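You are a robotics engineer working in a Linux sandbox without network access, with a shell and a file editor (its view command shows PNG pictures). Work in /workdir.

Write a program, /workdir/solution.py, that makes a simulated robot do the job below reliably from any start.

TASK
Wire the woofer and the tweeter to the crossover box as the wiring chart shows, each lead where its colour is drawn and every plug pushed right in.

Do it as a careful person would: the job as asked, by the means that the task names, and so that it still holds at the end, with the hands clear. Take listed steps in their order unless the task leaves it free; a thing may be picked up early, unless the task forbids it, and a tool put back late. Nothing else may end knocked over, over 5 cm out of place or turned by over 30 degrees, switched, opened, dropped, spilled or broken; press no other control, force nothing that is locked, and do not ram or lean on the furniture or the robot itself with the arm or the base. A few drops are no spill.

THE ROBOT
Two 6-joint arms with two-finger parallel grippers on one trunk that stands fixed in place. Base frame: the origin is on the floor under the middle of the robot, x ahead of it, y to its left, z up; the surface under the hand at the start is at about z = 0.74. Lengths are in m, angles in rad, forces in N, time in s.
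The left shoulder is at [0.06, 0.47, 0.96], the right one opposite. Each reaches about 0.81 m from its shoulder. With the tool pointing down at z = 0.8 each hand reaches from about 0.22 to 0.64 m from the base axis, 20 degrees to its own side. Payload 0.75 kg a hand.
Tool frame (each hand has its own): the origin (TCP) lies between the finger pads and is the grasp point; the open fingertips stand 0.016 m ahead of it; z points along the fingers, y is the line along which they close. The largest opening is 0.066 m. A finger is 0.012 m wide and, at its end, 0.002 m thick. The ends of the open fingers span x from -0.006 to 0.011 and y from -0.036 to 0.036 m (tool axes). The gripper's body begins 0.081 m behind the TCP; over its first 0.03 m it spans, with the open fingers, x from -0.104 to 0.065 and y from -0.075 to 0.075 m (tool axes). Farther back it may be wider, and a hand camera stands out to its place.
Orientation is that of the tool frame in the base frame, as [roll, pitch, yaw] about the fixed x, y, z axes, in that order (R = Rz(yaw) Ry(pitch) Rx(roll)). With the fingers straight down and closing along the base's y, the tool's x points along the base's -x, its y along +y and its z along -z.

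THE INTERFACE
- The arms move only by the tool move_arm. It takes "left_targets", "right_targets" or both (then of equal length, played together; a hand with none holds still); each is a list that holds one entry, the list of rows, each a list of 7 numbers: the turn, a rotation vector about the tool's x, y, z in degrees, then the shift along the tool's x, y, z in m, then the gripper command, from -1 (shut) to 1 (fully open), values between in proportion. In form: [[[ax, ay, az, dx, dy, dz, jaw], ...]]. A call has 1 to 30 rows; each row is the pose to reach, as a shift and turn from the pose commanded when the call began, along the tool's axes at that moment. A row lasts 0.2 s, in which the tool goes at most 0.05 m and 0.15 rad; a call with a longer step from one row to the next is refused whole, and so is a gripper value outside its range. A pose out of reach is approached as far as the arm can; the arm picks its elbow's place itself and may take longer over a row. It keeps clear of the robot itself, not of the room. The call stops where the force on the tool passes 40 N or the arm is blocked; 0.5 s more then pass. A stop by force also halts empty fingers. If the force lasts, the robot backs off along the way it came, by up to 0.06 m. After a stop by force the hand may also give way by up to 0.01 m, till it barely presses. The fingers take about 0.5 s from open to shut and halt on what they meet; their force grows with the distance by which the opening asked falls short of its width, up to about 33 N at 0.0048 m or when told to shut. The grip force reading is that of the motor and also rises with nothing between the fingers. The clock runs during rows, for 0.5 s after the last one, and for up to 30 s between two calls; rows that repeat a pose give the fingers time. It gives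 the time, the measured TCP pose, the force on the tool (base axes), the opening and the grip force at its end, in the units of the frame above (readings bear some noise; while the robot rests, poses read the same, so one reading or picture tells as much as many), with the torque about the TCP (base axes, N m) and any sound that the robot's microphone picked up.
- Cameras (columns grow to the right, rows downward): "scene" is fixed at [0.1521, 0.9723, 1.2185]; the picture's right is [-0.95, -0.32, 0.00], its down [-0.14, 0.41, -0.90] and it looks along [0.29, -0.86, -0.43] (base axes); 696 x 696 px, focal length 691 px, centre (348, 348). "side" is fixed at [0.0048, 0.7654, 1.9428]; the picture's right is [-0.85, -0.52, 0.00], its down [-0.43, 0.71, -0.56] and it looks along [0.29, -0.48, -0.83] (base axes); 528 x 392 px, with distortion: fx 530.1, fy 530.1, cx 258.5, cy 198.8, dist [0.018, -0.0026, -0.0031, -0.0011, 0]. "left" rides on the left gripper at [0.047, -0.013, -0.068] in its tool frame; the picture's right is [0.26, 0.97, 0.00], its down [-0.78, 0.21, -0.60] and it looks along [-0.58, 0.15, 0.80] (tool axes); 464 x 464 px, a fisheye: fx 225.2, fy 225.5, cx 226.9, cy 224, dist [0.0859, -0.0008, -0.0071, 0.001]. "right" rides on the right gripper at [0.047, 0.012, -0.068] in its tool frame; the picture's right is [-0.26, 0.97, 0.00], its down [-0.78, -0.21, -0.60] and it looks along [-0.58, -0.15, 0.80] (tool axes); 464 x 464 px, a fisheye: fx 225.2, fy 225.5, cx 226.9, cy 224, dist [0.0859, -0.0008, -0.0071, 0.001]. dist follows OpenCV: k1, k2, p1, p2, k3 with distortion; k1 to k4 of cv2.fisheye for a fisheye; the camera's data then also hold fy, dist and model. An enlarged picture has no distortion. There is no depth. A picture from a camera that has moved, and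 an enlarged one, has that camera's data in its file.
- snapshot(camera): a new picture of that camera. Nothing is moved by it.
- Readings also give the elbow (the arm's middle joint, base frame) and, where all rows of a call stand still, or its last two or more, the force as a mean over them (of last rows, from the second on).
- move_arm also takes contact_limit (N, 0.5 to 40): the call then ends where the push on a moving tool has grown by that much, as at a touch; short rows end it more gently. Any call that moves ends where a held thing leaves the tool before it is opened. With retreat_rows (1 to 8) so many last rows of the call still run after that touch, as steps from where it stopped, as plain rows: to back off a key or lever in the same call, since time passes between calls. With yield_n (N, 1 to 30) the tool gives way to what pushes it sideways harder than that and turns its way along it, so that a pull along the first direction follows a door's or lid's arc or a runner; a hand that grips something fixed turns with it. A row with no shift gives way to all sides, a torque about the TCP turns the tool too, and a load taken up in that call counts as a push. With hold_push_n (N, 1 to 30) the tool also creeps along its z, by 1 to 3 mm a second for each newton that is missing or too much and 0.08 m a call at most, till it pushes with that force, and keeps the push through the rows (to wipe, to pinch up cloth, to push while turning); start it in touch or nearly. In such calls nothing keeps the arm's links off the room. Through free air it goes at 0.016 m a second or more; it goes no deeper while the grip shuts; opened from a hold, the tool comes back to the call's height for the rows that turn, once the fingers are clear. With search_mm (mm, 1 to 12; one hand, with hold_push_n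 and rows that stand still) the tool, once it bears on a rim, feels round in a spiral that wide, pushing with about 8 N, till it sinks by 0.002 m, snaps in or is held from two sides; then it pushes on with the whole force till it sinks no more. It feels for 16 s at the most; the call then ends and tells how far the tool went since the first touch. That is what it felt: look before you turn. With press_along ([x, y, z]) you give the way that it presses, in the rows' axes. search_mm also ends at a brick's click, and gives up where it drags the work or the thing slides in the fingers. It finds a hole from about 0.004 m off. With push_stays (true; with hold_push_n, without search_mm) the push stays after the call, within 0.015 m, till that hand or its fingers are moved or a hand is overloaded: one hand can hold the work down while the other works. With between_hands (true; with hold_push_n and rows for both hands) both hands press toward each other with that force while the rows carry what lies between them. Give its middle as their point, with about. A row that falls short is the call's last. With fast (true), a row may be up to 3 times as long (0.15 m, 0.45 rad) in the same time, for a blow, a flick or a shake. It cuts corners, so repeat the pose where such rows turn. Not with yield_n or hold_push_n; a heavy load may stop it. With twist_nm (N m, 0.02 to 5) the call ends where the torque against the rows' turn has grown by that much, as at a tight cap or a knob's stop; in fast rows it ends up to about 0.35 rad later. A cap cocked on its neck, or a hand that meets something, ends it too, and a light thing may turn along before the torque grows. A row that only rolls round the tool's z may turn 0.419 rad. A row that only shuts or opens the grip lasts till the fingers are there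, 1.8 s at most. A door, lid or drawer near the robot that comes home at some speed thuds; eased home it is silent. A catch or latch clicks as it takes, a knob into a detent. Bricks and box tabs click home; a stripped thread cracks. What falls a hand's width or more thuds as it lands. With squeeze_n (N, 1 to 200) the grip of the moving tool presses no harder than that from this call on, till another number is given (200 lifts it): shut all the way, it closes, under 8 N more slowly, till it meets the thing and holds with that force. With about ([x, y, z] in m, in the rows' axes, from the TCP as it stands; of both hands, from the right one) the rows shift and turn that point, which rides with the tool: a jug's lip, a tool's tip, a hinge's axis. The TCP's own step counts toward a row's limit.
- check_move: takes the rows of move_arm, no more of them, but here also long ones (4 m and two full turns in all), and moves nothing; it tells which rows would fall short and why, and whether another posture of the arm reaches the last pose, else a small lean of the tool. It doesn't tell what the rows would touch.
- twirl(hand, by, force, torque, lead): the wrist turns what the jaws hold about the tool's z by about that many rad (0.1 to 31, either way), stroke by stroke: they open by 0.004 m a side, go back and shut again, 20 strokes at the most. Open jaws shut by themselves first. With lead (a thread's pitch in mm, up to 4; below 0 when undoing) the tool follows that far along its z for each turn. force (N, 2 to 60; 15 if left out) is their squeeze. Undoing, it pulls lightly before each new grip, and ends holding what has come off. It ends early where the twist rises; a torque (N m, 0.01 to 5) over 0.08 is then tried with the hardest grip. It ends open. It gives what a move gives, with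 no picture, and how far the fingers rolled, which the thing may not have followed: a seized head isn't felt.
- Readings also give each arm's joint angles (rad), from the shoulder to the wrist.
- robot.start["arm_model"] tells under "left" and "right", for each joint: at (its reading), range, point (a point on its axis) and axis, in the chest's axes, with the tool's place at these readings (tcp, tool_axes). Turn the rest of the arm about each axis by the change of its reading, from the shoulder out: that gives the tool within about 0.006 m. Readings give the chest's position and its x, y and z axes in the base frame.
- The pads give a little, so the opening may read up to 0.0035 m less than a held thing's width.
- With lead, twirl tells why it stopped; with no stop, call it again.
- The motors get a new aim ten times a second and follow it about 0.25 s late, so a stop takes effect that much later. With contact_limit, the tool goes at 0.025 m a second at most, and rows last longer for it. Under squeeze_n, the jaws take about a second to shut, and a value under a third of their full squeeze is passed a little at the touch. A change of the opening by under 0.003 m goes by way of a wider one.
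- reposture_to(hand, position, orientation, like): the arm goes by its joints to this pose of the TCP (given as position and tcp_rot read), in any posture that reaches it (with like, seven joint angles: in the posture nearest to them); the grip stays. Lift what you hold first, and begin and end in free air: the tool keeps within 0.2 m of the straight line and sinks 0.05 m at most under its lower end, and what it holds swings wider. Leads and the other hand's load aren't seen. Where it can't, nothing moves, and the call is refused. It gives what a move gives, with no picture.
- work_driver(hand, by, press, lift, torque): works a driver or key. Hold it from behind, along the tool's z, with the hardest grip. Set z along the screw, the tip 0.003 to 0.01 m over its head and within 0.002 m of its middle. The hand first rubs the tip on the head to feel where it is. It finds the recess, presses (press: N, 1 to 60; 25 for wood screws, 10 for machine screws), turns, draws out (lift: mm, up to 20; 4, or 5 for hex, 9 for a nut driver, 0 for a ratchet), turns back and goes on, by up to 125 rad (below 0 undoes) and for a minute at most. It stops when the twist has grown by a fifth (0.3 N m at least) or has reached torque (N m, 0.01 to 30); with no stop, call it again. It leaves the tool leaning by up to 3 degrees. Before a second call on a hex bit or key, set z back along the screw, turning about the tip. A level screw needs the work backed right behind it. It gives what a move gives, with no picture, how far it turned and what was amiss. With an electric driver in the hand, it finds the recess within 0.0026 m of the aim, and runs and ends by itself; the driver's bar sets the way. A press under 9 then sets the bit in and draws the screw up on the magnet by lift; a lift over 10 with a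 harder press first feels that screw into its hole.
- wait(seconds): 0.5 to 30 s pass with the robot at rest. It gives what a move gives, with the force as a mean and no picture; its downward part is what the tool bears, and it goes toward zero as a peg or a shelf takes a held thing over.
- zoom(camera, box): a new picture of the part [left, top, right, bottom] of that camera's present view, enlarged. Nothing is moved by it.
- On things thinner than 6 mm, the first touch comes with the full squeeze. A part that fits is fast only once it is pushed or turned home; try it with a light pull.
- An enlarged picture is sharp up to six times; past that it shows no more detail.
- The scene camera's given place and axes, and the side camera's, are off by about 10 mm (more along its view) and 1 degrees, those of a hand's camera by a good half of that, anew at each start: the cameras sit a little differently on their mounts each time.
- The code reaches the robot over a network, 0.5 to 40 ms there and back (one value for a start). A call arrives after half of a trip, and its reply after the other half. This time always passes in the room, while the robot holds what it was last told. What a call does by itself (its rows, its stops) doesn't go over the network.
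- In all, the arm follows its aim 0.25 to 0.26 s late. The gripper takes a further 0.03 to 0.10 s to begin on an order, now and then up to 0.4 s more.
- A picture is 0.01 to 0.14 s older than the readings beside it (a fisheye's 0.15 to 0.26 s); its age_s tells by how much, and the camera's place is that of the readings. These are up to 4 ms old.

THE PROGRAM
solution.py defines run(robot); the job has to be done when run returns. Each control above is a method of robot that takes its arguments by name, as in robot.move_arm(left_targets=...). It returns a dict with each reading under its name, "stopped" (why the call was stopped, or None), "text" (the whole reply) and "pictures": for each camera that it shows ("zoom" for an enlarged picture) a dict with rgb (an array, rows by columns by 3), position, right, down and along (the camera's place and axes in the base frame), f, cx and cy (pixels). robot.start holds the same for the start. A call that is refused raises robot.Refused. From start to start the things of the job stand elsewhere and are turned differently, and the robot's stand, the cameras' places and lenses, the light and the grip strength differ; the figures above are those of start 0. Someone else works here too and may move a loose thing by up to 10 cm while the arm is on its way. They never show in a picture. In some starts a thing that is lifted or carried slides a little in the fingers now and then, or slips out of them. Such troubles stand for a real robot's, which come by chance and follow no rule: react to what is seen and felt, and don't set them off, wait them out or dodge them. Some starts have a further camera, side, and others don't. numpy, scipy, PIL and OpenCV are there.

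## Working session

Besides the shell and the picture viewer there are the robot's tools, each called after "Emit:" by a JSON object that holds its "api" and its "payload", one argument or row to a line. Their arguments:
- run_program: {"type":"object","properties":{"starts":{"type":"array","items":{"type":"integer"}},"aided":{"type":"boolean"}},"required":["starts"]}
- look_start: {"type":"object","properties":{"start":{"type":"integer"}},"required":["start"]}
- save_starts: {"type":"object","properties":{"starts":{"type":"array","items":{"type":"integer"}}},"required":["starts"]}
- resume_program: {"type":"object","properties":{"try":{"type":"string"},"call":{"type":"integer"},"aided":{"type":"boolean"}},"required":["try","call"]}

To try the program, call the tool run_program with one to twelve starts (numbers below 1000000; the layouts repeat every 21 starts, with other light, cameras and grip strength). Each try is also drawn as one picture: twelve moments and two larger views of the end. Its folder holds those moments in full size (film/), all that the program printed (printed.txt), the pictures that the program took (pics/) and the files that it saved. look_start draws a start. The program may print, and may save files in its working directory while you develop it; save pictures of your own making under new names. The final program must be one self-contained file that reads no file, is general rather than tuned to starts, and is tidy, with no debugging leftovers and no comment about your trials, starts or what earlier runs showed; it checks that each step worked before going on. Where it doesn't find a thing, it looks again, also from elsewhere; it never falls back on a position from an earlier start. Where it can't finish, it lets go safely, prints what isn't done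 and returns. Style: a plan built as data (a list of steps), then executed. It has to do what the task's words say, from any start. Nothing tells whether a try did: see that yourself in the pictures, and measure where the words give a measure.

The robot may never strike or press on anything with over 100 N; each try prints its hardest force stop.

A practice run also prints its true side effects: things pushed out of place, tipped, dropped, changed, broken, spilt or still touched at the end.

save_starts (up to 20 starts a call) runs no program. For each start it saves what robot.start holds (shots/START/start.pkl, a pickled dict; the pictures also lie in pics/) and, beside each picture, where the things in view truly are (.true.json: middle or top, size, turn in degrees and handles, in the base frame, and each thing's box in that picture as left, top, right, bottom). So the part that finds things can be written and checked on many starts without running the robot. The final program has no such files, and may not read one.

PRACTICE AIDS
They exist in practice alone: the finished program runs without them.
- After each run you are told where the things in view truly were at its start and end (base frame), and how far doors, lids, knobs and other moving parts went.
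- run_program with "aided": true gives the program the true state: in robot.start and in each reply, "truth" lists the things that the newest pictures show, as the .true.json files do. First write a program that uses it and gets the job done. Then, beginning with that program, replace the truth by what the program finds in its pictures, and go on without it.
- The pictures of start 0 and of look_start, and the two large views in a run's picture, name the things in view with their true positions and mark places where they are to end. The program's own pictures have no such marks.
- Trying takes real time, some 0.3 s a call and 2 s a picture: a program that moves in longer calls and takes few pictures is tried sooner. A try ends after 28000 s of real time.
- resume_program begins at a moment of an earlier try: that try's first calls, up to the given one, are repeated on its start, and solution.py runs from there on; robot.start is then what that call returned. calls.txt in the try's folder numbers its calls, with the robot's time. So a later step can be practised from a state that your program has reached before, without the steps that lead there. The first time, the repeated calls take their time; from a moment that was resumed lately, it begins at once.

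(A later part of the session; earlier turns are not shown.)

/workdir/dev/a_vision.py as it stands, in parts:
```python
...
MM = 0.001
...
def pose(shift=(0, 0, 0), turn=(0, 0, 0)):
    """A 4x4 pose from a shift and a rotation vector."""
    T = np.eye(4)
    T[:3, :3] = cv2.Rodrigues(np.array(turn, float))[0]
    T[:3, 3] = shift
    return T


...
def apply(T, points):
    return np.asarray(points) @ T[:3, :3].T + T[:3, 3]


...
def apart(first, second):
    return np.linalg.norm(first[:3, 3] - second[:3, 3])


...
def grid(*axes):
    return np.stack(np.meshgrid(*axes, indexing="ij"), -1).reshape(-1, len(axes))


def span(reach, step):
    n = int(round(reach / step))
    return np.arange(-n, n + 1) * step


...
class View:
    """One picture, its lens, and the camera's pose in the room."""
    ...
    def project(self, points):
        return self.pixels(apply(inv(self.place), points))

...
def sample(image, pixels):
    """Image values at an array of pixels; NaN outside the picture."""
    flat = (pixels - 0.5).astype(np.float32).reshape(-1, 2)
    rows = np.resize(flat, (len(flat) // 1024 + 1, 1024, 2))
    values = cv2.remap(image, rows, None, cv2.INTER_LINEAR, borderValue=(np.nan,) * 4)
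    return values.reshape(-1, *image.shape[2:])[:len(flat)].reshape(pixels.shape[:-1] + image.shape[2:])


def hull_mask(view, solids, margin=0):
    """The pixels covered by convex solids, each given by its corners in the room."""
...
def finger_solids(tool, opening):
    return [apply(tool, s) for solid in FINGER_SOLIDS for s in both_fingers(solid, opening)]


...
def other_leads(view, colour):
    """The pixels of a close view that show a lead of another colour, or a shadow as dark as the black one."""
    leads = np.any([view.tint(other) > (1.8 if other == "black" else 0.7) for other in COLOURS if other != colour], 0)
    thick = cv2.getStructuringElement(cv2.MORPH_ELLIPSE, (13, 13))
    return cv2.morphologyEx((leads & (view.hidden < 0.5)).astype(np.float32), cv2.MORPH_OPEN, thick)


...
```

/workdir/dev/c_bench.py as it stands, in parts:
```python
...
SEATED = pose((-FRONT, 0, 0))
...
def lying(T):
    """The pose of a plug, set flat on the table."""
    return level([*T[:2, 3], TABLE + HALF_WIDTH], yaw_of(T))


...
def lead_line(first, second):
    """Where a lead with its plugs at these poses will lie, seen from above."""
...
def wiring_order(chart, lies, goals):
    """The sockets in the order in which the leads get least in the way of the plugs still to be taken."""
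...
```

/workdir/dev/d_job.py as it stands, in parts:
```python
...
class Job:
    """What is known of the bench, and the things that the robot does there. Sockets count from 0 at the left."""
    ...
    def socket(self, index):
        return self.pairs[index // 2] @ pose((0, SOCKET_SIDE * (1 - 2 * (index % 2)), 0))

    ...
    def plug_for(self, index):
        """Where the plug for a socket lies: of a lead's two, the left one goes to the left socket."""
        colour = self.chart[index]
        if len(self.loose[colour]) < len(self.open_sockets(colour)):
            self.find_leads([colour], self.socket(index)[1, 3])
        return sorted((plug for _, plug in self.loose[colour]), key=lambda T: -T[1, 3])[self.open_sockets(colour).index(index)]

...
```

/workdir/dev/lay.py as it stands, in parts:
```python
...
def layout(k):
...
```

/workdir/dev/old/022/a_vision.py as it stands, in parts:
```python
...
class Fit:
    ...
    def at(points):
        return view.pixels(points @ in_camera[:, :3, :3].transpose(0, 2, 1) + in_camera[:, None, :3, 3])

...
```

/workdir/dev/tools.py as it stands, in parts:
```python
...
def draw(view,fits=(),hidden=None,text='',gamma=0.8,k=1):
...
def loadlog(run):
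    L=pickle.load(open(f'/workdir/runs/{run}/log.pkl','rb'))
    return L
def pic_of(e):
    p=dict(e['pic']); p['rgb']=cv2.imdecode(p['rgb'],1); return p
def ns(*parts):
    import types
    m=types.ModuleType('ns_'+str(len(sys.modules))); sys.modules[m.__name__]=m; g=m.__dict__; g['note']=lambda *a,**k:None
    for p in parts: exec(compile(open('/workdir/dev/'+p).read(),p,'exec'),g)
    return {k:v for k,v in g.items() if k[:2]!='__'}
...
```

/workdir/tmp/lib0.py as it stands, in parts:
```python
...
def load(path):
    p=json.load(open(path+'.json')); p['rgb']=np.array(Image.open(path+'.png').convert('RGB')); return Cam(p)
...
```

```bash
cd /workdir/dev; cat z_dev.py; cat t49.py; sed -n 1,140p a_vision.py
```

```text
#DEV-BEGIN
import pickle, traceback
from copy import deepcopy
np.set_printoptions(linewidth=200, suppress=True, precision=1)
LOG = []
LAST = {}


def note(kind, **what):
    if "reply" in what:
        what["truth"] = what["reply"].get("truth")
        what["reply"] = {k: v for k, v in what["reply"].items() if k not in ("pictures", "truth", "arm_model")}
    if "view" in what:
        what.pop("view")
        what.update(pic=LAST["pic"], truth=LAST["truth"])
    LOG.append(dict(kind=kind, call=LAST.get("n", 0), **deepcopy(what)))


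class Spy:
    def __init__(self, robot):
        self.r, self.start, self.Refused = robot, robot.start, robot.Refused

    def __getattr__(self, name):
        def call(**kw):
            reply = getattr(self.r, name)(**kw)
            LAST["n"] = LAST.get("n", 0) + 1
            if reply.get("pictures"):
                pic = dict(list(reply["pictures"].values())[0])
                pic["rgb"] = cv2.imencode(".png", pic["rgb"])[1]
                LAST.update(pic=pic, truth=reply.get("truth"))
            return reply
        return call


_run = run


def run(robot):
    note("start", start={k: v for k, v in robot.start.items() if k != "pictures"}, lens={s: {k: v for k, v in robot.start["pictures"][s].items() if k != "rgb"} for s in ("left", "right")})
    try:
        _run(Spy(robot))
    except Exception:
        print(traceback.format_exc())
    try:
        for cam in ("scene",):
            p = robot.snapshot(camera=cam)
            note("end", truth=p.get("truth"))
    except Exception:
        pass
    pickle.dump(LOG, open("log.pkl", "wb"))
#DEV-END
"""other leads on the barrel"""
from tools import *
g=ns('a_vision.py','b_arm.py','c_bench.py'); globals().update(g)
def view_of(e):
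    v=View(pic_of(e),e['tool']@e['mount']); v.hidden+=hull_mask(v,finger_solids(e['tool'],e['opening']),1); return v
def other_leads(view, colour, dark=1.5):
    floors = dict.fromkeys(COLOURS, 0.7) | {"black": dark}
    leads = np.any([view.tint(other) > floors[other] for other in COLOURS if other != colour], 0) & (view.hidden < 0.5)
    return cv2.morphologyEx(leads.astype(np.uint8), cv2.MORPH_OPEN, cv2.getStructuringElement(cv2.MORPH_ELLIPSE,(K,K)))
rows=[]
for run in sorted(sum((glob.glob('/workdir/runs/'+p+'_*') for p in sys.argv[1:]),[])):
    name=os.path.basename(run); L=loadlog(name)
    for e in L:
        if e['kind']=='look': look=e
        if e['kind']=='fit' and e['what']=='hold':
            T=e['fits'][0][0]; v=view_of(look); c=e['colour']; sc=[]
            scale=v.focal[0]/np.linalg.norm(T[:3,3]-v.place[:3,3])*MM
            for K,wid in ((5,4),(int(2*scale)|1,4),(int(2*scale)|1,6),(int(2.6*scale)|1,5)):
                m=other_leads(v,c).astype(np.float32)
                px=v.project(apply(T,grid(span(12*MM,MM),span(wid*MM,MM),[6*MM]))).reshape(25,-1,2)
                sc.append(float(np.mean(np.nan_to_num(sample(m,px)).max(1)>0.5)))
            rows.append((sc,name,e['call'],c,scale,v.rgb.shape,draw(v,[],m,text=f"{name} {e['call']} {sc[1]:.2f}") if max(sc)>0.05 else None))
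print(len(rows),np.percentile([r[4] for r in rows],[0,50,100]),rows[0][5])
top=sorted(rows,key=lambda r:-r[0][1]-0.1*max(r[0]))[:36]
for r in top: print(r[1],r[2],r[3],np.round(r[0],2))
montage([r[6] for r in top[12:36] if r[6] is not None],6,270)
from collections import Counter, namedtuple
from copy import copy
from dataclasses import dataclass, replace
from functools import cache

import cv2
import numpy as np
from scipy.optimize import least_squares
from scipy.spatial.transform import Rotation

MM = 0.001
DEG = np.pi / 180
TABLE = 0.74


class Trouble(Exception):
    """A step did not work; the text says what was seen or felt."""


# ---------------------------------------------------------------- poses


def pose(shift=(0, 0, 0), turn=(0, 0, 0)):
    """A 4x4 pose from a shift and a rotation vector."""
    T = np.eye(4)
    T[:3, :3] = cv2.Rodrigues(np.array(turn, float))[0]
    T[:3, 3] = shift
    return T


def inv(T):
    return np.linalg.inv(T)


def apply(T, points):
    return np.asarray(points) @ T[:3, :3].T + T[:3, 3]


def turn_of(T):
    return Rotation.from_matrix(T[:3, :3]).as_rotvec()


def yaw_of(T):
    return np.arctan2(T[1, 0], T[0, 0])


def level(position, yaw):
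    return pose(position, (0, 0, yaw))


def apart(first, second):
    return np.linalg.norm(first[:3, 3] - second[:3, 3])


def unit(v):
    return v / (np.linalg.norm(v, axis=-1, keepdims=True) + 1e-12)


def grid(*axes):
    return np.stack(np.meshgrid(*axes, indexing="ij"), -1).reshape(-1, len(axes))


def span(reach, step):
    n = int(round(reach / step))
    return np.arange(-n, n + 1) * step


# ---------------------------------------------------------------- pictures


class View:
    """One picture, its lens, and the camera's pose in the room."""

    def __init__(self, picture, place):
        rgb = picture["rgb"].astype(np.float32)
        lit = rgb[rgb[..., 1] >= np.percentile(rgb[..., 1], 55)] + 1
        self.rgb = rgb / np.median(lit / lit[:, 1:2], 0)
        self.place, self.maps = place, {}
        self.focal = np.array([picture["f"], picture.get("fy", picture["f"])])
        self.centre = np.array([picture["cx"], picture["cy"]])
        self.fisheye = picture["dist"] if picture.get("model") == "fisheye" else None
        self.hidden = np.zeros(self.rgb.shape[:2], np.float32)
        if self.fisheye is not None:
            rows, columns = np.indices(self.hidden.shape)
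            self.hidden[np.hypot(columns - self.centre[0], rows - self.centre[1]) > 1.19 * self.focal[0]] = 1

    def pixels(self, points):
        """Pixels of points given in the camera's frame."""
        if self.fisheye is None:
            return points[..., :2] / np.maximum(points[..., 2:], 1e-4) * self.focal + self.centre
        radius = np.hypot(points[..., 0], points[..., 1]) + 1e-12
        angle = np.arctan2(radius, points[..., 2])
        bent = angle * np.polyval([*self.fisheye[::-1], 1], np.minimum(angle, 1.3) ** 2)
        return points[..., :2] * (bent / radius)[..., None] * self.focal + self.centre

    def project(self, points):
        return self.pixels(apply(inv(self.place), points))

    def ray(self, pixel):
        """The unit direction, in the room, in which a pixel looks."""
        flat = (np.asarray(pixel, float) - self.centre) / self.focal
        if self.fisheye is not None:
            bent = angle = np.linalg.norm(flat) + 1e-9
            for _ in range(8):
                angle = bent / np.polyval([*self.fisheye[::-1], 1], angle ** 2)
            flat = flat * np.tan(min(angle, 1.5)) / bent
        return self.place[:3, :3] @ unit(np.r_[flat, 1])

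    def channel(self, weights):
        if weights not in self.maps:
            self.maps[weights] = cv2.GaussianBlur(self.rgb @ np.array(weights, np.float32), (0, 0), 0.9)
        return self.maps[weights]

    def tint(self, colour):
        if colour not in self.maps:
            self.maps[colour] = tint(self.rgb, colour)
        return self.maps[colour]


def sample(image, pixels):
    """Image values at an array of pixels; NaN outside the picture."""
    flat = (pixels - 0.5).astype(np.float32).reshape(-1, 2)
    rows = np.resize(flat, (len(flat) // 1024 + 1, 1024, 2))
    values = cv2.remap(image, rows, None, cv2.INTER_LINEAR, borderValue=(np.nan,) * 4)
    return values.reshape(-1, *image.shape[2:])[:len(flat)].reshape(pixels.shape[:-1] + image.shape[2:])


def hull_mask(view, solids, margin=0):
    """The pixels covered by convex solids, each given by its corners in the room."""
    mask = np.zeros(view.rgb.shape[:2], np.uint8)
    for corners in solids:
        between = (corners[:, None] + corners[None]).reshape(-1, 3) / 2
        pixels = np.clip(view.project(between) - 0.5, -3000, 3000)
        cv2.fillConvexPoly(mask, cv2.convexHull(np.round(pixels).astype(np.int32)), 1)
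    return cv2.dilate(mask, np.ones((2 * margin + 1,) * 2, np.uint8)).astype(np.float32)


def find_edges(image, pixels, normals, reach, contrast):
    """Along each normal, the place of the steepest rise within reach, and whether there is one."""
    steps = np.arange(-reach - 1, reach + 1.01, 0.5)
```

```bash
cd /workdir/dev; sed -n 140,520p a_vision.py
```

```text
    steps = np.arange(-reach - 1, reach + 1.01, 0.5)
    profile = sample(image, pixels[:, None] + steps[None, :, None] * normals[:, None])
    rise = np.nan_to_num(profile[:, 2:] - profile[:, :-2])
    favour = 1 - 0.4 * (steps[2:-2] / reach) ** 2
    best = np.argmax(rise[:, 1:-1] * favour, axis=1) + 1
    before, peak, after = (rise[np.arange(len(rise)), best + k] for k in (-1, 0, 1))
    nudge = np.clip(0.5 * (before - after) / np.minimum(before - 2 * peak + after, -1e-6), -1, 1)
    found = (peak > contrast) & (peak >= 0.97 * np.maximum(before, after))
    return pixels + (steps[best + 1] + 0.5 * nudge)[:, None] * normals, found


class Fit:
    """A model's pose, refined until its outline lies on the picture's edges.

    outline(T) yields (points, pixel normals, image) for the model at pose T; the image rises
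    across the edge along the normals. The pose is start @ pose(x), with spread as the prior on x.
    """

    def __init__(self, view, outline, start, spread, reaches, first=None, contrast=3.0):
        spread = np.array(spread, float)
        x = np.zeros(6) if first is None else np.array(first, float)
        to_camera = inv(view.place) @ start
        for reach in reaches:
            T = start @ pose(x[:3], x[3:])
            parts = []
            for points, normals, image in outline(T):
                pixels = view.project(apply(T, points))
                seen = sample(view.hidden, pixels) < 0.5
                edges, found = find_edges(image, pixels, normals, reach, contrast)
                parts.append((points, normals, edges, seen, found & seen))
            points, normals, edges, seen, found = (np.concatenate(p) for p in zip(*parts))

            def misses(x):
                return np.sum((view.pixels(apply(to_camera @ pose(x[:3], x[3:]), points)) - edges) * normals, 1)

            for _ in range(4):
                miss = misses(x)
                slope = np.stack([(misses(x + step) - miss) / 1e-6 for step in np.eye(6) * 1e-6], 1)
                weight = found / (1 + (miss / (0.3 * reach)) ** 2) ** 2 / max(0.3 * reach, 0.8) ** 2
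                knowledge = slope.T @ (slope * weight[:, None]) + np.diag(spread ** -2)
                x = x - np.linalg.solve(knowledge, slope.T @ (weight * miss) + x / spread ** 2)
        self.pose = start @ pose(x[:3], x[3:])
        self.change = x
        self.points, self.seen = points, seen
        self.good = found & (np.abs(misses(x)) < 0.45 * reaches[-1])
        self.share = self.good.sum() / max(seen.sum(), 1)
        self.covariance = np.linalg.inv(knowledge)


def flat_normals(view, T, points, tangents, outward):
    """Pixel normals of model edges, pointing the way that outward does."""
    at = view.project(apply(T, points))
    along = view.project(apply(T, points + 1e-4 * tangents)) - at
    normals = unit(np.c_[along[:, 1], -along[:, 0]])
    away = view.project(apply(T, points + 1e-4 * outward)) - at
    return normals * np.sign(np.sum(normals * away, 1))[:, None]


# ---------------------------------------------------------------- the fingers

# One finger in the tool frame, y counted outward from its pad: three straight edges of its
# outline with the side on which they are free, and two convex solids that cover it.
FINGER_EDGES = MM * np.array([[[8.64, 0, 16.04], [-1.1, 0, 16.04]],
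                              [[-1.1, 0, 16.04], [-17.37, 4.38, -30.7]],
                              [[13.15, 11.24, -5.7], [8.64, 2.15, 16.04]]])
FINGER_FREE = np.array([[0, -1, 0], [0, -1, 0], [0, 1, 1]])
FINGER_SOLIDS = [MM * np.array([[8.64, 0, 16], [-1.1, 0, 16], [8.64, 2.2, 16], [-1.1, 2.2, 16], [-25.5, 6.6, -54],
                                [-25.5, 24, -54], [19.5, 4.8, -36], [19.5, 23, -36]]),
                 MM * np.array([[x, y, z] for x, z in ((19, -33), (26, -38), (29, -45), (29, -53), (24, -64), (14, -80),
                                                       (-22, -80), (-25, -52))
                                for y in (0.1 * (16 - z), 23.5)])]


def both_fingers(points, opening):
    right = points + [0, opening / 2, 0]
    return [right, right * [1, -1, 1]]


def finger_solids(tool, opening):
    return [apply(tool, s) for solid in FINGER_SOLIDS for s in both_fingers(solid, opening)]


def calibrate_mount(picture, nominal, opening):
    """The camera's true pose in the tool frame, from where the fingers show; None if they don't."""
    view = View(picture, np.eye(4))
    image = view.channel((0.34, 0.33, 0.33))
    ends = np.concatenate(both_fingers(FINGER_EDGES, opening))
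    share = np.linspace(0.12, 0.88, 14)[None, :, None]
    on_tool = (ends[:, :1] * (1 - share) + ends[:, 1:] * share).reshape(-1, 3)
    points = apply(inv(nominal), on_tool)
    tangents = np.repeat(unit(ends[:, 1] - ends[:, 0]), 14, 0) @ nominal[:3, :3]
    outward = np.repeat(np.r_[FINGER_FREE, FINGER_FREE * [1, -1, 1]], 14, 0) @ nominal[:3, :3]

    def outline(T):
        return [(points, flat_normals(view, T, points, tangents, outward), image)]

    shifts = grid(span(12 * MM, MM), span(12 * MM, MM), span(21 * MM, 1.5 * MM))
    pixels = view.pixels(points[None] + shifts[:, None])
    step = outline(np.eye(4))[0][1] * view.focal[0] / 110
    score = np.nansum(np.clip(sample(image, pixels + step) - sample(image, pixels - step), -50, 50), 1)
    fit = Fit(view, outline, np.eye(4), [6 * MM] * 3 + [0.5 * DEG] * 3, (6, 3, 2, 1.5),
              first=np.r_[shifts[np.argmax(score)], 0, 0, 0])
    return nominal @ inv(fit.pose) if fit.share > 0.7 else None


# ---------------------------------------------------------------- a pair of sockets

# The pair's frame lies on the panel midway between its sockets: x into the box, y left, z up.
SOCKET_HEIGHT = 0.039
SOCKET_SIDE = 26 * MM
DISC = 11 * MM


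def pair_marks():
    """Points and outward normals on the two discs and on the + and - printed under them."""
    points, outward = [], []
    for side in (1, -1):
        for angle in np.linspace(0, 2 * np.pi, 48, endpoint=False):
            outward.append(np.array([0, np.cos(angle), np.sin(angle)]))
            points.append([0, side * SOCKET_SIDE, 0] + DISC * outward[-1])
        middle = np.array([0, side * SOCKET_SIDE, -24 * MM])
        y, z = np.eye(3)[1:]
        for along, across in ((y, z), (z, y))[:2 if side > 0 else 1]:
            for s in (1, -1):
                for t in (-4.8, -3, 3, 4.8):
                    points.append(middle + MM * (t * along + 1.3 * s * across))
                    outward.append(s * across)
                for t in (-0.3, 0.3):
                    points.append(middle + MM * (6 * s * along + t * across))
                    outward.append(s * along)
    return np.array(points), np.array(outward)


MARKS, MARKS_OUT = pair_marks()
ON_RED_DISC = np.arange(len(MARKS)) < 48


def pair_scores(view, poses, gap=1.3 * MM):
    """How well each pose lays the pair's marks on dark-to-light edges, from 0 to 1."""
    rgb, scores = cv2.GaussianBlur(view.rgb, (0, 0), 0.7) + 8, []
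    for in_camera in np.array_split(inv(view.place) @ poses, len(poses) // 2000 + 1):
        inner, on_edge, outer = (view.pixels((MARKS + out * MARKS_OUT) @ in_camera[:, :3, :3].transpose(0, 2, 1)
                                             + in_camera[:, None, :3, 3]) for out in (-gap, 0, gap))
        inner, outer, seen = sample(rgb, inner), sample(rgb, outer), sample(view.hidden, on_edge) < 0.5
        edge = np.clip(np.log(outer[..., 1] / inner[..., 1]) / 0.45, -1, 1)
        red = np.log(inner[..., 0] / inner[..., 1] * outer[..., 1] / outer[..., 0]) > 0.35
        edge = np.where(red == ON_RED_DISC, edge, np.minimum(edge, 0))
        scores.append(np.nansum(edge * seen, 1) / np.maximum(seen.sum(1), 0.4 * len(MARKS)))
    return np.concatenate(scores)


def fit_pair(view, guess, spread, first=None):
    image = view.channel((0, 1, 0))
    tangents = np.cross(MARKS_OUT, [1, 0, 0])
    scale = view.focal[0] / np.linalg.norm(guess[:3, 3] - view.place[:3, 3])

    def outline(T):
        return [(MARKS, flat_normals(view, T, MARKS, tangents, MARKS_OUT), image)]

    reaches = [max(r * MM * scale, 1.5) for r in (2.5, 1.5, 0.8, 0.4, 0.3)]
    return Fit(view, outline, guess, spread, reaches, first)


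def find_pairs(view):
    """Every pair of sockets that the picture shows, as fits."""
    rgb = cv2.GaussianBlur(view.rgb, (0, 0), 0.7) + 8
    red = (rgb[..., 0] > 1.9 * rgb[..., 1]) & (rgb[..., 0] > 1.7 * rgb[..., 2]) & (view.hidden < 0.5)
    eye, fits = view.place[:3, 3], []
    for contour in cv2.findContours(red.astype(np.uint8), cv2.RETR_EXTERNAL, cv2.CHAIN_APPROX_NONE)[0]:
        if cv2.contourArea(contour) < 25:
            continue
        middle, sizes, _ = cv2.minAreaRect(contour)
        ray = view.ray(np.add(middle, 0.5))
        width = np.linalg.norm(view.ray(np.add(middle, [0.5 + max(sizes) / 2, 0.5])) - ray) * 2
        if min(sizes) < 0.3 * max(sizes) or ray[0] < 0.2:
            continue
        poses = []
        for distance in 2 * DISC / width * np.exp(span(0.3, 0.04)):
            spot = eye + distance * ray
            if abs(spot[2] - TABLE - SOCKET_HEIGHT) < 0.02 + 0.1 * distance:
                poses += [level(spot, yaw) @ pose(turn=(roll, 0, 0)) @ pose((0, -SOCKET_SIDE, 0))
                          for yaw in span(30 * DEG, 7.5 * DEG) for roll in span(6 * DEG, 2 * DEG)]
        if not poses:
            continue
        scores = pair_scores(view, np.array(poses))
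        if scores.max() > 0.4:
            fit = fit_pair(view, poses[np.argmax(scores)], [0.03] * 3 + [6 * DEG, 6 * DEG, 15 * DEG])
            if fit.good.sum() > 0.55 * len(MARKS):
                fits.append(fit)
    return fits


# ---------------------------------------------------------------- a plug

# The plug's frame lies in the middle of its barrel: x along the pin, z up.
PIN = 18 * MM
FRONT = 15 * MM
TIP = np.array([FRONT + PIN, 0, 0])
HALF_WIDTH = 6 * MM
GOLD = (-0.5, -0.5, 1)
# Channel weights in which each colour is darker than the table.
COLOURS = {"red": (-1, 0.5, 0.5), "black": (0.34, 0.33, 0.33), "yellow": GOLD, "blue": (0.8, 0.2, -1)}


def ring(x, radius, squareness=2.0):
    angle = np.linspace(0, 2 * np.pi, 24, endpoint=False)
    c, s = np.cos(angle), np.sin(angle)
    r = radius / (np.abs(c) ** squareness + np.abs(s) ** squareness) ** (1 / squareness)
    return MM * np.c_[np.full(24, x), r * c, r * s]


PLUG_SOLIDS = [np.r_[ring(15, 5.3, 4), ring(14.3, 6, 4), ring(-14.3, 6, 4), ring(-15, 5.3, 4)],
               np.r_[ring(-15, 3.8), ring(-25, 2.7)],
               np.r_[ring(15, 1.7), ring(31.5, 1.7), ring(33, 1.0)]]
CABLE_END = np.r_[ring(-21, 2.2), ring(-27, 3.5)]


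def plug_outline(view, colour, pin=True, roll=15 * DEG):
    """The outline function of a plug: the rim of the union of its sleeve, pin and barrel, which is rolled that far."""
    images = [view.channel(COLOURS[colour])] * 2 + [view.channel(GOLD)] * pin
    solids = [apply(pose(turn=(roll, 0, 0)), solid) for solid in [*PLUG_SOLIDS, CABLE_END]]

    def outline(T):
        corners = [view.project(apply(T, solid)).astype(np.float32) for solid in solids]
        rims = [cv2.convexHull(c, returnPoints=False)[:, 0] for c in corners]
        parts = []
        for k, (solid, image) in enumerate(zip(solids, images)):
            loop = np.r_[rims[k], rims[k][0]]
            way = np.r_[0, np.cumsum(np.linalg.norm(np.diff(corners[k][loop], axis=0), axis=1))]
            marks = np.linspace(0, way[-1], (90, 36, 44)[k], endpoint=False) + 1e-3
            side = np.searchsorted(way, marks) - 1
            share = ((marks - way[side]) / np.diff(way)[side])[:, None]
            points = solid[loop[side]] * (1 - share) + solid[loop[side + 1]] * share
            along = corners[k][loop[side + 1]] - corners[k][loop[side]]
            normals = unit(np.c_[along[:, 1], -along[:, 0]])
            pixels = view.project(apply(T, points))
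            free = np.array([all(cv2.pointPolygonTest(corners[j][rims[j]], tuple(p), True) < -1.5
                                 for j in range(len(corners)) if j != k) for p in pixels])
            parts.append((points[free], normals[free], image))
        return parts

    return outline


def fit_plug(view, colour, guess, spread, first=None, pin=True):
    """The best fit of a plug, whose squarish barrel may be rolled any way."""
    scale = view.focal[0] / np.linalg.norm(guess[:3, 3] - view.place[:3, 3])
    reaches, fits = [max(r * MM * scale, 1.5) for r in (2, 1.3, 0.8, 0.6, 0.5)], []
    for roll in np.array([0, 15, -15, 30, -30, 45]) * DEG:
        fits.append(Fit(view, plug_outline(view, colour, pin, roll), guess, spread, reaches, first, contrast=1.5))
        if fits[-1].share > 0.88:
            break
    return max(fits, key=lambda fit: fit.share)


def track_plug(view, colour, guess, shifts, turns, spread, pin=True):
    """A fit of a plug that lies near the guess, begun at the best of so many shifts and turns in its own frame."""
    scale = view.focal[0] / np.linalg.norm(guess[:3, 3] - view.place[:3, 3])
    outline, best = plug_outline(view, colour, pin), (-np.inf, None)
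    for turn in turns:
        T, score = guess @ pose(turn=turn), 0
        for points, normals, image in outline(T):
            pixels = view.project(apply(T, points)[None] + (shifts @ guess[:3, :3].T)[:, None])
            step = normals * max(0.7 * MM * scale, 1.0)
            rise = np.nan_to_num(sample(image, pixels + step) - sample(image, pixels - step))
            score += np.sum(np.tanh(rise / 15) * (sample(view.hidden, pixels) < 0.5), 1)
        if score.max() > best[0]:
            best = score.max(), np.r_[shifts[np.argmax(score)], turn]
    return fit_plug(view, colour, guess, spread, best[1], pin)


def tint(rgb, colour):
    """How much each pixel looks like a colour, from 0 to 1. For black only differences count: 1 is much darker."""
    r, g, b = np.moveaxis(np.nan_to_num(rgb, nan=200) + 8, -1, 0)
    if colour == "black":
        top = np.maximum(np.maximum(r, g), b)
        coloured = np.clip(4 - 6 * np.minimum(np.minimum(r, g), b) / top, 0, 1)
        return ((1 - coloured) * np.log(260 / top) / 0.5).astype(np.float32)
    if colour == "red":
        value = np.minimum(0.74 - np.maximum(g, b) / r, b / g - 0.65)
    elif colour == "yellow":
        value = np.minimum(0.8 - b / g, g / r - 0.66)
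    else:
        value = 0.78 - r / b
    return np.clip(0.5 + 5 * value, 0, 1).astype(np.float32)


def other_leads(view, colour):
    """The pixels of a close view that show a lead of another colour, or a shadow as dark as the black one."""
    leads = np.any([view.tint(other) > (1.8 if other == "black" else 0.7) for other in COLOURS if other != colour], 0)
    thick = cv2.getStructuringElement(cv2.MORPH_ELLIPSE, (13, 13))
    return cv2.morphologyEx((leads & (view.hidden < 0.5)).astype(np.float32), cv2.MORPH_OPEN, thick)


def covered_share(view, colour, plug):
    """Along how much of a plug's barrel another lead lies on it."""
    top = apply(plug, grid(span(12 * MM, MM), span(4 * MM, MM), [HALF_WIDTH])).reshape(25, -1, 3)
    return np.mean(np.any(sample(other_leads(view, colour), view.project(top)) > 0.5, 1))


def best_plug_pose(view, colour, poses, shifts):
    """The score, up to about 1, and the pose at which a plug's outline best parts its colour from the rest."""
    scale = view.focal[0] / np.linalg.norm(poses[0][:3, 3] - view.place[:3, 3])
    body, gold = view.tint(colour), view.tint("yellow")
    outline, best = plug_outline(view, colour), (-1, None)
    fan = np.c_[grid(np.arange(0, 12, 3), span(6, 1.5)), np.zeros(36)].reshape(4, 9, 3) * MM
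    for T in poses:
        score = 0
        for (points, normals, _), image, gap in zip(outline(T), (body, body, gold), (2.0, 1.8, 1.5)):
            pixels = view.project(apply(T, points)[None] + shifts[:, None])
            step = normals * max(gap * MM * scale, 1.0)
            drop = np.clip(np.nan_to_num(sample(image, pixels - step) - sample(image, pixels + step)), -1, 1)
            score += np.sum(drop * (sample(view.hidden, pixels) < 0.5), 1) / 130
        T = pose(shifts[np.argmax(score)]) @ T
        behind, ahead = (np.nan_to_num(sample(body, view.project(apply(T, fan + [x, 0, 0])))).max(1).mean()
                         for x in (-41 * MM, 41 * MM))
        score = score.max() + 0.15 * np.clip(behind - ahead, -1, 1)
        if score > best[0]:
            best = score, T
    return best


def find_bars(image, step):
    """The (index, direction) of the barrel-sized bars that stand out in a map of the table."""
    for operation, size in ((cv2.MORPH_OPEN, 3), (cv2.MORPH_CLOSE, 5), (cv2.MORPH_OPEN, 7)):
        image = cv2.morphologyEx(image, operation, cv2.getStructuringElement(cv2.MORPH_ELLIPSE, (size, size)))
    cells = grid(span(21 * MM, step), span(21 * MM, step))
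    yaws, responses = np.arange(0, 180, 15) * DEG, []
    for yaw in yaws:
        along, across = (cells @ level((0, 0, 0), yaw)[:2, :2]).T
        bars = [(np.abs(along) < 14 * MM) & (np.abs(across - side) < half)
                for side, half in ((0, 5 * MM), (14 * MM, 2.5 * MM), (-14 * MM, 2.5 * MM))]
        core, left, right = (cv2.filter2D(image, -1, (bar / bar.sum()).reshape(2 * [int(len(cells) ** 0.5)])) for bar in bars)
        responses.append(core - np.maximum(left, right))
    best = np.max(responses, 0)
    best, bars = best * (best >= cv2.dilate(best, np.ones((9, 9), np.uint8))), []
    while best.max() > 0.3 and len(bars) < 8:
        row, column = np.unravel_index(np.argmax(best), best.shape)
        bars.append(((row, column), yaws[np.argmax([r[row, column] for r in responses])]))
        cv2.circle(best, (int(column), int(row)), int(16 * MM / step), 0, -1)
    return bars


def find_plugs(view, colours, on_bench):
    """The plugs that lie where on_bench(points) allows, as (colour, score, fit)."""
    step, height, eye = 1.5 * MM, TABLE + HALF_WIDTH, view.place[:3, 3]
    reach = span(1.5 * (eye[2] - height), step)
    spots = np.c_[grid(reach, reach) + eye[:2], np.full(len(reach) ** 2, height)].reshape(len(reach), -1, 3)
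    pixels = view.project(spots)
    usable = (sample(view.hidden, pixels) < 0.5) & on_bench(spots.reshape(-1, 3)).reshape(len(reach), -1)
    if not usable.any():
        return []
    crop = np.ix_(*(np.flatnonzero(usable.any(axis)) for axis in (1, 0)))
    spots, from_above, found = spots[crop], sample(view.rgb, pixels[crop]), []
    slides = grid(span(24 * MM, 2 * MM), span(7.5 * MM, 1.5 * MM), [0])
    for colour in colours:
        for cell, direction in find_bars(tint(from_above, colour) * usable[crop], step):
            yaws = direction + np.r_[span(22.5, 7.5), 180 + span(22.5, 7.5)] * DEG
            shifts = apply(level((0, 0, 0), direction), slides)
            score, guess = best_plug_pose(view, colour, [level(spots[cell], yaw) for yaw in yaws], shifts)
            if score > 0.45:
                spread = [5 * MM, 5 * MM, 1.5 * MM, 3 * DEG, 2 * DEG, 10 * DEG]
                fit = fit_plug(view, colour, guess, spread)
                found.append((colour, 0.6 * score + 0.4 * fit.share, fit))
    return found


# ---------------------------------------------------------------- the chart


def read_chart(view, crossover):
    """The colour drawn at each socket from left to right, or None.

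    A level line across the chart just under its sockets meets eight strokes, two of each colour.
    """
    across, up = span(0.24, MM)[::-1], np.arange(0.03, 0.35, MM)
    spots = apply(crossover, np.insert(grid(up, across)[:, ::-1], 0, 0.25, axis=1))
    pixels = view.project(spots).reshape(len(up), len(across), 2)
    rgb, clear = sample(view.rgb, pixels), sample(view.hidden, pixels) < 0.5
    tints = {colour: tint(rgb, colour) for colour in COLOURS}
    tints["black"] = 0.85 * cv2.morphologyEx(tints["black"], cv2.MORPH_TOPHAT, np.ones((15, 15), np.uint8))
```

```bash
cd /workdir/dev; cat > t53.py <<'E'
"""other leads over a plug at the moment it is taken"""
from tools import *
g=ns('a_vision.py','b_arm.py','c_bench.py'); globals().update(g)
def view_of(e):
    v=View(pic_of(e),e['tool']@e['mount']); v.hidden+=hull_mask(v,finger_solids(e['tool'],e['opening']),1); return v
rows=[]
for run in sorted(sum((glob.glob('/workdir/runs/'+p+'_*') for p in sys.argv[1:]),[])):
    name=os.path.basename(run); L=loadlog(name)
    for n,e in enumerate(L):
        if e['kind']=='look': look=e
        if e['kind']=='hold': idx=e['index']
        if e['kind']=='fit' and e['what']=='follow': fol=e
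        if e['kind']=='back':
            T=lying(fol['fits'][0][0]); v=view_of(look); c=fol['colour']
            xs=span(45*MM,MM)
            px=v.project(apply(T,grid(xs,[0],[5*MM])))
            m=other_leads(v,c); s=np.nan_to_num(sample(m,px))>0.5
            nxt=next((x for x in L[n:] if x['kind']=='trouble' or (x['kind']=='step' and x.get('what')=='begin')),None)
            tr=nxt['text'].split(': ')[-1][:40] if nxt and nxt['kind']=='trouble' else ''
            on=xs[s]/MM
            if s.any():
                im=draw(v,[],m,text=f"{name[1:]} L{int(name.split('start')[1])%21} {e['call']} s{idx}\n{on.min():.0f}..{on.max():.0f} back {np.linalg.norm(e['back'])/MM:.0f}\n{tr}")
                rows.append((int(name.split('start')[1])%21,idx,name,e['call'],c,on.min(),on.max(),len(on),np.linalg.norm(e['back'])/MM,tr,im))
            else: rows.append(None)
print(len(rows)); rows=sorted([r for r in rows if r],key=lambda r:r[:4])
for r in rows: print(r[0],r[1],r[2],r[3],r[4],f"{r[5]:.0f}..{r[6]:.0f} n{r[7]} back {r[8]:.0f}",r[9])
pickle.dump(rows,open('/workdir/tmp/t53.pkl','wb'))
E
timeout 570 python3 t53.py 026 028 029 030
```

```text
406
1 0 029_start1009 57 red 17..19 n3 back 48 
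1 1 029_start1009 139 black 16..21 n6 back 48 
1 2 029_start1009 97 red 17..38 n10 back 48 
1 3 029_start1009 178 black 16..21 n6 back 48 
1 5 029_start1009 263 blue -45..-44 n2 back 48 
1 6 029_start1009 307 blue 19..41 n19 back 48 
1 7 029_start1009 349 yellow 35..45 n11 back 48 
2 0 026_start128 145 red 18..24 n7 back 48 
2 0 029_start1010 161 red 20..22 n3 back 48 
2 0 030_start233 142 red 18..24 n7 back 48 
2 0 030_start254 144 red 18..21 n4 back 48 
2 1 026_start128 56 black 16..21 n6 back 48 
2 1 028_start212 56 black 17..21 n5 back 48 
2 1 029_start1010 56 black 17..22 n6 back 48 
2 1 030_start233 56 black 15..22 n8 back 48 
2 1 030_start254 56 black 17..21 n5 back 48 
2 2 026_start128 101 red 19..45 n17 back 48 
2 2 028_start212 116 red 34..44 n11 back 48 
2 2 029_start1010 117 red 19..43 n13 back 48 
2 2 030_start233 97 red 18..45 n16 back 48 
2 2 030_start254 99 red 19..22 n4 back 48 
2 3 026_start128 187 black 14..45 n7 back 48 
2 3 028_start212 203 black 14..18 n5 back 48 the held thing left the tool
2 3 028_start212 227 black 15..19 n5 back 48 
2 3 030_start233 183 black 15..22 n8 back 48 
2 3 030_start254 188 black 16..16 n1 back 48 
2 4 028_start212 498 yellow -45..-32 n2 back 48 
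2 4 029_start1010 439 yellow -45..-45 n1 back 48 no hand can take the yellow plug as it l
2 4 029_start1010 462 yellow -37..-34 n4 back 43 no hand can take the yellow plug as it l
2 4 029_start1010 488 yellow -34..-31 n4 back 39 the fingers have missed the yellow plug
2 4 029_start1010 530 yellow -45..-31 n6 back 40 no hand can take the yellow plug as it l
2 4 029_start1010 553 yellow -32..-28 n5 back 42 no hand can take the yellow plug as it l
2 4 029_start1010 591 yellow -33..-30 n4 back 47 no hand can take the yellow plug as it l
2 4 029_start1010 614 yellow -27..-23 n5 back 43 no hand can take the yellow plug as it l
2 4 029_start1010 661 yellow -19..-15 n5 back 31 the fingers do not get round the yellow 
2 4 029_start1010 701 yellow 5..14 n10 back 48 
2 5 026_start128 298 blue 41..45 n5 back 48 
2 5 028_start212 379 blue 45..45 n1 back 48 
2 6 028_start212 420 blue 21..32 n12 back 48 
2 6 029_start1010 333 blue -34..9 n44 back 48 the blue plug does not show between the 
2 6 029_start1010 365 blue 23..30 n8 back 48 
2 6 030_start233 316 blue 26..38 n13 back 48 
2 7 028_start212 313 yellow 20..34 n15 back 48 
3 0 026_start129 56 red 17..21 n5 back 48 
3 1 026_start129 138 black 16..21 n6 back 48 
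3 3 026_start129 182 black 15..39 n14 back 48 
3 5 026_start129 265 blue 17..21 n5 back 48 
3 6 026_start129 354 blue 17..35 n15 back 48 
4 0 026_start130 52 red 20..23 n4 back 48 
4 1 026_start130 93 black 17..22 n6 back 48 
4 1 029_start1012 93 black 16..19 n4 back 48 
4 2 026_start130 139 red 19..22 n4 back 48 
4 5 026_start130 284 blue 17..22 n6 back 48 
4 5 029_start1012 268 blue 16..22 n7 back 48 
4 6 026_start130 387 blue 17..41 n24 back 48 
4 6 029_start1012 354 blue 16..22 n7 back 48 
4 7 026_start130 326 yellow 45..45 n1 back 48 
5 0 026_start131 192 red 18..23 n6 back 48 a lead pulls at the red plug
5 0 026_start131 213 red 19..24 n6 back 48 
5 0 030_start215 213 red 18..23 n6 back 48 
5 1 026_start131 56 black 17..23 n7 back 48 
5 1 030_start215 62 black 16..24 n9 back 48 
5 2 026_start131 97 red 18..22 n5 back 48 
5 2 030_start215 103 red 18..24 n7 back 48 
5 3 026_start131 144 black 33..42 n10 back 48 
5 3 030_start215 154 black 14..43 n17 back 48 
5 5 030_start215 299 blue 18..22 n5 back 48 
5 6 026_start131 351 blue 18..41 n18 back 48 
5 6 030_start215 347 blue 18..41 n21 back 48 
5 7 026_start131 393 yellow 42..45 n4 back 48 
5 7 030_start215 389 yellow 30..45 n8 back 48 
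6 0 029_start1014 66 red 17..21 n5 back 48 
6 1 029_start1014 107 black 16..20 n5 back 48 
6 2 029_start1014 149 red 19..22 n4 back 48 
6 3 029_start1014 193 black 15..19 n5 back 48 
6 5 029_start1014 277 blue 16..26 n11 back 48 
6 6 029_start1014 338 blue 17..20 n4 back 48 
7 0 026_start133 184 red 19..23 n5 back 48 
7 0 030_start217 180 red 19..22 n4 back 48 
7 0 030_start238 180 red 18..23 n6 back 48 
7 1 026_start133 51 black 18..23 n6 back 48 
7 1 030_start217 51 black 16..23 n8 back 48 
7 1 030_start238 51 black 19..25 n7 back 48 
7 2 026_start133 94 red 19..23 n5 back 48 
7 2 030_start217 92 red 19..23 n5 back 48 
7 2 030_start238 93 red 18..24 n7 back 48 
7 3 026_start133 139 black 15..21 n7 back 48 
7 3 030_start217 136 black 15..20 n6 back 48 
7 3 030_start238 136 black 15..19 n5 back 48 
7 5 026_start133 227 blue 19..20 n2 back 48 
7 5 030_start238 221 blue 18..22 n5 back 48 
7 6 030_start238 423 blue 20..37 n14 back 48 
7 7 026_start133 269 yellow 3..20 n18 back 48 
7 7 030_start217 264 yellow 3..17 n15 back 48 another lead has got between the fingers
7 7 030_start217 305 yellow -24..-20 n5 back 48 
7 7 030_start217 324 yellow -44..-32 n13 back 48 
7 7 030_start238 265 yellow 5..20 n16 back 48 another lead has got between the fingers
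7 7 030_start238 304 yellow -22..-18 n5 back 48 
7 7 030_start238 323 yellow 28..38 n11 back 48 
8 0 029_start1016 47 red 17..22 n6 back 48 
8 1 029_start1016 91 black 17..21 n5 back 48 
8 2 026_start134 159 red -24..-20 n5 back 40 
8 2 029_start1016 143 red -22..22 n11 back 34 
8 3 026_start134 205 black 16..17 n2 back 48 
8 3 029_start1016 190 black 16..21 n6 back 48 
8 6 026_start134 374 blue 19..39 n19 back 30 
8 6 029_start1016 365 blue 18..37 n17 back 30 
9 0 026_start135 58 red 18..20 n3 back 48 
9 1 026_start135 141 black 17..19 n3 back 48 
9 5 026_start135 312 blue 29..34 n6 back 48 
9 6 026_start135 404 blue 17..33 n12 back 48 
9 7 026_start135 355 yellow -37..-34 n4 back 48 
10 0 029_start1018 230 red 19..22 n4 back 48 
10 1 029_start1018 59 black 17..21 n5 back 48 
10 2 029_start1018 99 red -45..21 n5 back 32 
10 6 029_start1018 272 blue 18..37 n10 back 48 
12 0 026_start138 194 red 19..22 n4 back 48 
12 1 026_start138 57 black 16..21 n6 back 48 
12 1 028_start201 57 black 18..20 n3 back 48 the held thing left the tool
12 1 028_start201 79 black 19..20 n2 back 48 
12 2 026_start138 109 red 20..45 n15 back 48 
12 2 028_start201 122 red 30..37 n8 back 48 
12 2 029_start1020 108 red 40..45 n6 back 48 
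12 2 030_start222 99 red 7..13 n7 back 48 another lead has got between the fingers
12 3 026_start138 155 black 17..20 n4 back 48 
12 3 028_start201 166 black 18..19 n2 back 48 the held thing left the tool
12 3 030_start222 171 black -45..-41 n5 back 48 
12 5 026_start138 399 blue -45..45 n24 back 48 
12 5 026_start138 417 blue -22..45 n21 back 32 
12 5 028_start201 427 blue -40..45 n15 back 36 the held thing left the tool
12 5 028_start201 445 blue -23..45 n16 back 31 the held thing left the tool
12 5 028_start201 475 blue 19..25 n7 back 48 
12 5 029_start1020 393 blue -36..45 n21 back 36 
12 5 029_start1020 411 blue -24..45 n20 back 31 
12 5 030_start222 398 blue -12..23 n10 back 34 
12 6 026_start138 288 blue 18..20 n3 back 48 
12 6 028_start201 318 blue 17..23 n7 back 48 
12 6 029_start1020 286 blue 17..22 n6 back 48 
12 6 030_start222 301 blue 17..21 n5 back 48 
13 0 028_start139 227 red 19..20 n2 back 48 the held thing left the tool
13 0 028_start139 259 red 18..22 n5 back 48 
13 0 029_start1021 337 red 18..22 n5 back 48 
13 0 030_start244 47 red 19..21 n3 back 48 
13 1 029_start1021 47 black 15..19 n5 back 48 
13 1 030_start244 88 black 18..18 n1 back 48 
13 2 028_start139 97 red 9..21 n13 back 48 the held thing left the tool
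13 2 028_start139 119 red -43..25 n12 back 48 
13 2 029_start1021 91 red 17..45 n14 back 48 
13 2 030_start244 174 red 19..45 n11 back 48 
13 3 028_start139 164 black -45..19 n5 back 48 
13 3 029_start1021 141 black -34..-30 n5 back 48 the black plug is not right in the socke
13 3 029_start1021 597 black 17..19 n3 back 48 
13 4 028_start139 366 yellow 28..36 n9 back 48 the held thing left the tool
13 4 028_start139 388 yellow -43..-22 n22 back 48 the held thing left the tool
13 4 028_start139 411 yellow -43..-27 n17 back 48 
13 4 030_start244 348 yellow -42..24 n18 back 0 
13 5 028_start139 570 blue 20..26 n7 back 18 
13 5 029_start1021 544 blue 17..23 n7 back 48 
13 6 028_start139 299 blue 19..21 n3 back 48 
13 6 029_start1021 380 blue 17..23 n7 back 48 
13 6 030_start223 364 blue 19..21 n3 back 48 
13 6 030_start244 302 blue 18..22 n5 back 48 
13 7 028_start139 485 yellow -45..-30 n16 back 48 a lead pulls at the yellow plug
13 7 028_start139 513 yellow -30..-30 n1 back 48 
14 0 026_start140 97 red 20..23 n4 back 48 
14 1 026_start140 56 black 19..21 n3 back 48 
14 2 026_start140 181 red 19..33 n9 back 43 
14 4 026_start140 360 yellow -45..-44 n2 back 48 
14 6 026_start140 227 blue 18..23 n6 back 48 
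15 0 028_start141 203 red 18..33 n16 back 48 
15 0 028_start204 209 red 20..20 n1 back 48 
15 0 029_start1002 189 red -29..21 n21 back 39 
15 0 030_start225 153 red 17..26 n10 back 48 
15 0 030_start246 162 red 26..40 n15 back 48 another lead has got between the fingers
15 0 030_start246 186 red 19..22 n4 back 48 
15 0 030_start267 158 red -36..-31 n6 back 48 another lead has got between the fingers
15 0 030_start267 182 red 18..21 n4 back 48 
15 1 028_start141 125 black -34..17 n7 back 48 the held thing left the tool
15 1 028_start141 160 black 20..25 n6 back 48 
15 1 028_start204 157 black -30..-26 n5 back 48 
15 1 029_start1002 107 black -34..22 n12 back 48 the black plug does not show between the
15 1 029_start1002 131 black 16..26 n11 back 48 
15 1 030_start225 61 black 15..22 n8 back 48 
15 1 030_start246 116 black -32..20 n7 back 48 
15 1 030_start267 109 black -31..-26 n6 back 48 
15 2 030_start225 110 red -45..25 n16 back 48 
15 2 030_start267 580 red 19..23 n5 back 48 
15 3 029_start1002 242 black 20..28 n9 back 48 a lead pulls at the black plug
15 3 029_start1002 278 black 20..26 n7 back 48 
15 3 030_start246 236 black 2..10 n9 back 48 another lead has got between the fingers
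15 3 030_start246 273 black -31..-27 n5 back 0 
15 3 030_start267 234 black -36..36 n17 back 15 
15 4 028_start204 365 yellow 30..35 n6 back 48 
15 4 029_start1002 343 yellow 42..45 n4 back 48 
15 5 030_start225 279 blue -45..-44 n2 back 48 
15 5 030_start246 377 blue 18..18 n1 back 48 
15 6 028_start141 559 blue -23..45 n68 back 1 
15 6 028_start141 577 blue 24..45 n14 back 48 
15 6 028_start204 516 blue -5..20 n17 back 0 
15 6 029_start1002 478 blue -18..43 n61 back 0 a lead pulls at the blue plug
15 6 029_start1002 500 blue 18..29 n7 back 48 
15 6 030_start225 372 blue -45..45 n55 back 3 the blue plug does not show between the 
15 6 030_start225 396 blue 17..45 n27 back 48 
15 6 030_start225 414 blue 19..20 n2 back 48 
15 6 030_start246 472 blue -31..45 n29 back 2 another lead has got between the fingers
15 6 030_start246 519 blue 16..25 n10 back 48 
15 6 030_start246 536 blue -45..20 n8 back 48 
15 6 030_start267 410 blue -31..45 n41 back 2 another lead has got between the fingers
15 6 030_start267 442 blue 36..45 n10 back 48 
16 0 026_start142 192 red 18..23 n6 back 48 
16 0 029_start1003 61 red 18..22 n5 back 48 
16 1 026_start142 144 black -41..20 n11 back 48 
16 3 029_start1003 192 black 17..19 n3 back 48 
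16 4 029_start1003 235 yellow 35..41 n7 back 48 
16 5 026_start142 283 blue 20..21 n2 back 48 
16 5 029_start1003 277 blue 20..24 n5 back 48 
16 6 026_start142 372 blue 20..24 n5 back 48 
16 6 029_start1003 364 blue 19..23 n5 back 48 
16 7 026_start142 327 yellow 33..39 n7 back 48 
16 7 029_start1003 322 yellow 34..39 n6 back 48 
17 0 026_start143 181 red 18..23 n6 back 48 
17 1 026_start143 140 black 16..21 n6 back 48 
17 2 026_start143 97 red 19..23 n5 back 48 
17 3 026_start143 58 black 15..20 n6 back 48 
18 0 029_start1005 142 red 20..24 n5 back 48 
18 1 029_start1005 57 black 16..20 n5 back 48 
18 2 029_start1005 99 red 19..24 n6 back 48 
18 3 029_start1005 184 black 14..20 n7 back 48 
18 4 029_start1005 226 yellow 35..43 n9 back 48 
18 5 029_start1005 267 blue 19..45 n17 back 48 
18 6 029_start1005 312 blue 20..45 n22 back 48 
18 7 029_start1005 355 yellow 25..30 n6 back 48 
19 5 028_start208 309 blue 19..25 n7 back 48 
19 6 028_start208 424 blue 19..23 n5 back 48 
20 0 026_start146 57 red 18..22 n5 back 48 
20 0 030_start230 57 red 19..22 n4 back 48 
20 1 026_start146 97 black 18..23 n6 back 48 
20 1 030_start230 97 black 16..20 n5 back 48 
20 2 026_start146 141 red 18..23 n6 back 48 
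20 2 030_start230 141 red 18..22 n5 back 48 
20 3 026_start146 187 black 14..18 n5 back 48 
20 3 029_start1007 187 black 16..19 n4 back 48 
20 3 030_start230 187 black 15..21 n7 back 48 
20 5 029_start1007 358 blue 17..22 n6 back 48 
20 5 030_start230 359 blue 17..22 n6 back 48 
20 6 029_start1007 274 blue 16..20 n5 back 48 
20 6 030_start230 274 blue 17..20 n4 back 48 
20 7 026_start146 316 yellow 34..45 n12 back 48 
20 7 029_start1007 315 yellow 37..45 n9 back 48 
20 7 030_start230 315 yellow 40..45 n6 back 48 
```

```bash
cd /workdir/dev; cat > t54.py <<'E'
"""predicted nearness of each new lead to loose plugs"""
from lay import *
from types import SimpleNamespace as S
import time, types, itertools
m=types.ModuleType('sol'); sys.modules['sol']=m
m.note=lambda *a,**k:None
for p in ('a_vision.py','b_arm.py','c_bench.py','d_job.py'): exec(compile(open('/workdir/dev/'+p).read(),p,'exec'),m.__dict__)
globals().update({k:v for k,v in m.__dict__.items() if k[:2]!='__'})
for k in range(21):
    try: pairs,loose,leads,box,T=layout(k)
    except KeyError: continue
    job=Job(S(start=pickle.load(open(f'/workdir/shots/{k}/start.pkl','rb'))))
    job.pairs=pairs; job.chart=chart=('red','black','red','black','yellow','blue','blue','yellow')
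    job.loose={c:[(1,p@pose((-.011,0,0))@pose((-0.004,0,0))) for p in v] for c,v in loose.items()}
    if any(len(v)!=2 for v in loose.values()): continue
    lies=[job.plug_for(i) for i in range(8)]; goals=[job.socket(i)@SEATED for i in range(8)]
    order=wiring_order(chart,lies,goals); at=list(lies); done=set(); out=''
    for i in order:
        at[i]=goals[i]; done.add(i); tw=[j for j in range(8) if j!=i and chart[j]==chart[i]][0]
        line=lead_line(at[i],at[tw]); t=''
        for j in range(8):
            if j not in done and chart[j]!=chart[i]:
                d=np.linalg.norm(line-at[j][:2,3],axis=1).min()
                if d<0.04: t+=f' {j}:{d*1000:.0f}'
        out+=f' {i}'+(f'[{t.strip()}]' if t else '')+('*' if tw not in done and apart(at[i],at[tw])>0.25 else '')
    print(k,out)
E
python3 t54.py
```

```text
0  1 3 2* 0 4 7 5 6
1  0[1:37] 2 1 3 4 5[7:21] 6[7:24] 7
2  1 2* 0 3 7[5:38 6:37]* 5 6 4
3  0 2 1* 3 4 5[7:32] 7 6
4  0 1[2:25] 2 3 4 5[7:19] 7 6
5  1[2:11] 2 3 0 4 5[7:14] 6[7:23] 7
6  0 1 2 3 4 5[7:32] 6 7
7  1 2* 3 0 5 7* 4 6
8  0 1[2:38] 2 3 4 5* 7 6
9  0 1[2:10 4:38] 2 3 7[5:19]* 5* 4 6
11  1 2* 0 3 4[5:23] 7 5 6
12  1[2:16] 2 3 0 4 6 7 5
13  0 1[2:19] 2 3 6 4[5:30] 7[5:35] 5
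14  1[2:28] 0 3 2 6 7* 5 4
15  2[1:20] 1 0 3 4 5[7:16]* 7 6
16  3 2[1:4] 1 0 4 5* 7 6
17  3 2[1:37] 1 0 4 5[7:16]* 7 6
18  1 2* 0 3 4 5[7:1]* 6[7:35] 7
19  3 2 0 1 4 5[7:13] 7 6
20  0 1[2:4] 2 3 4 6[7:36] 7 5
```

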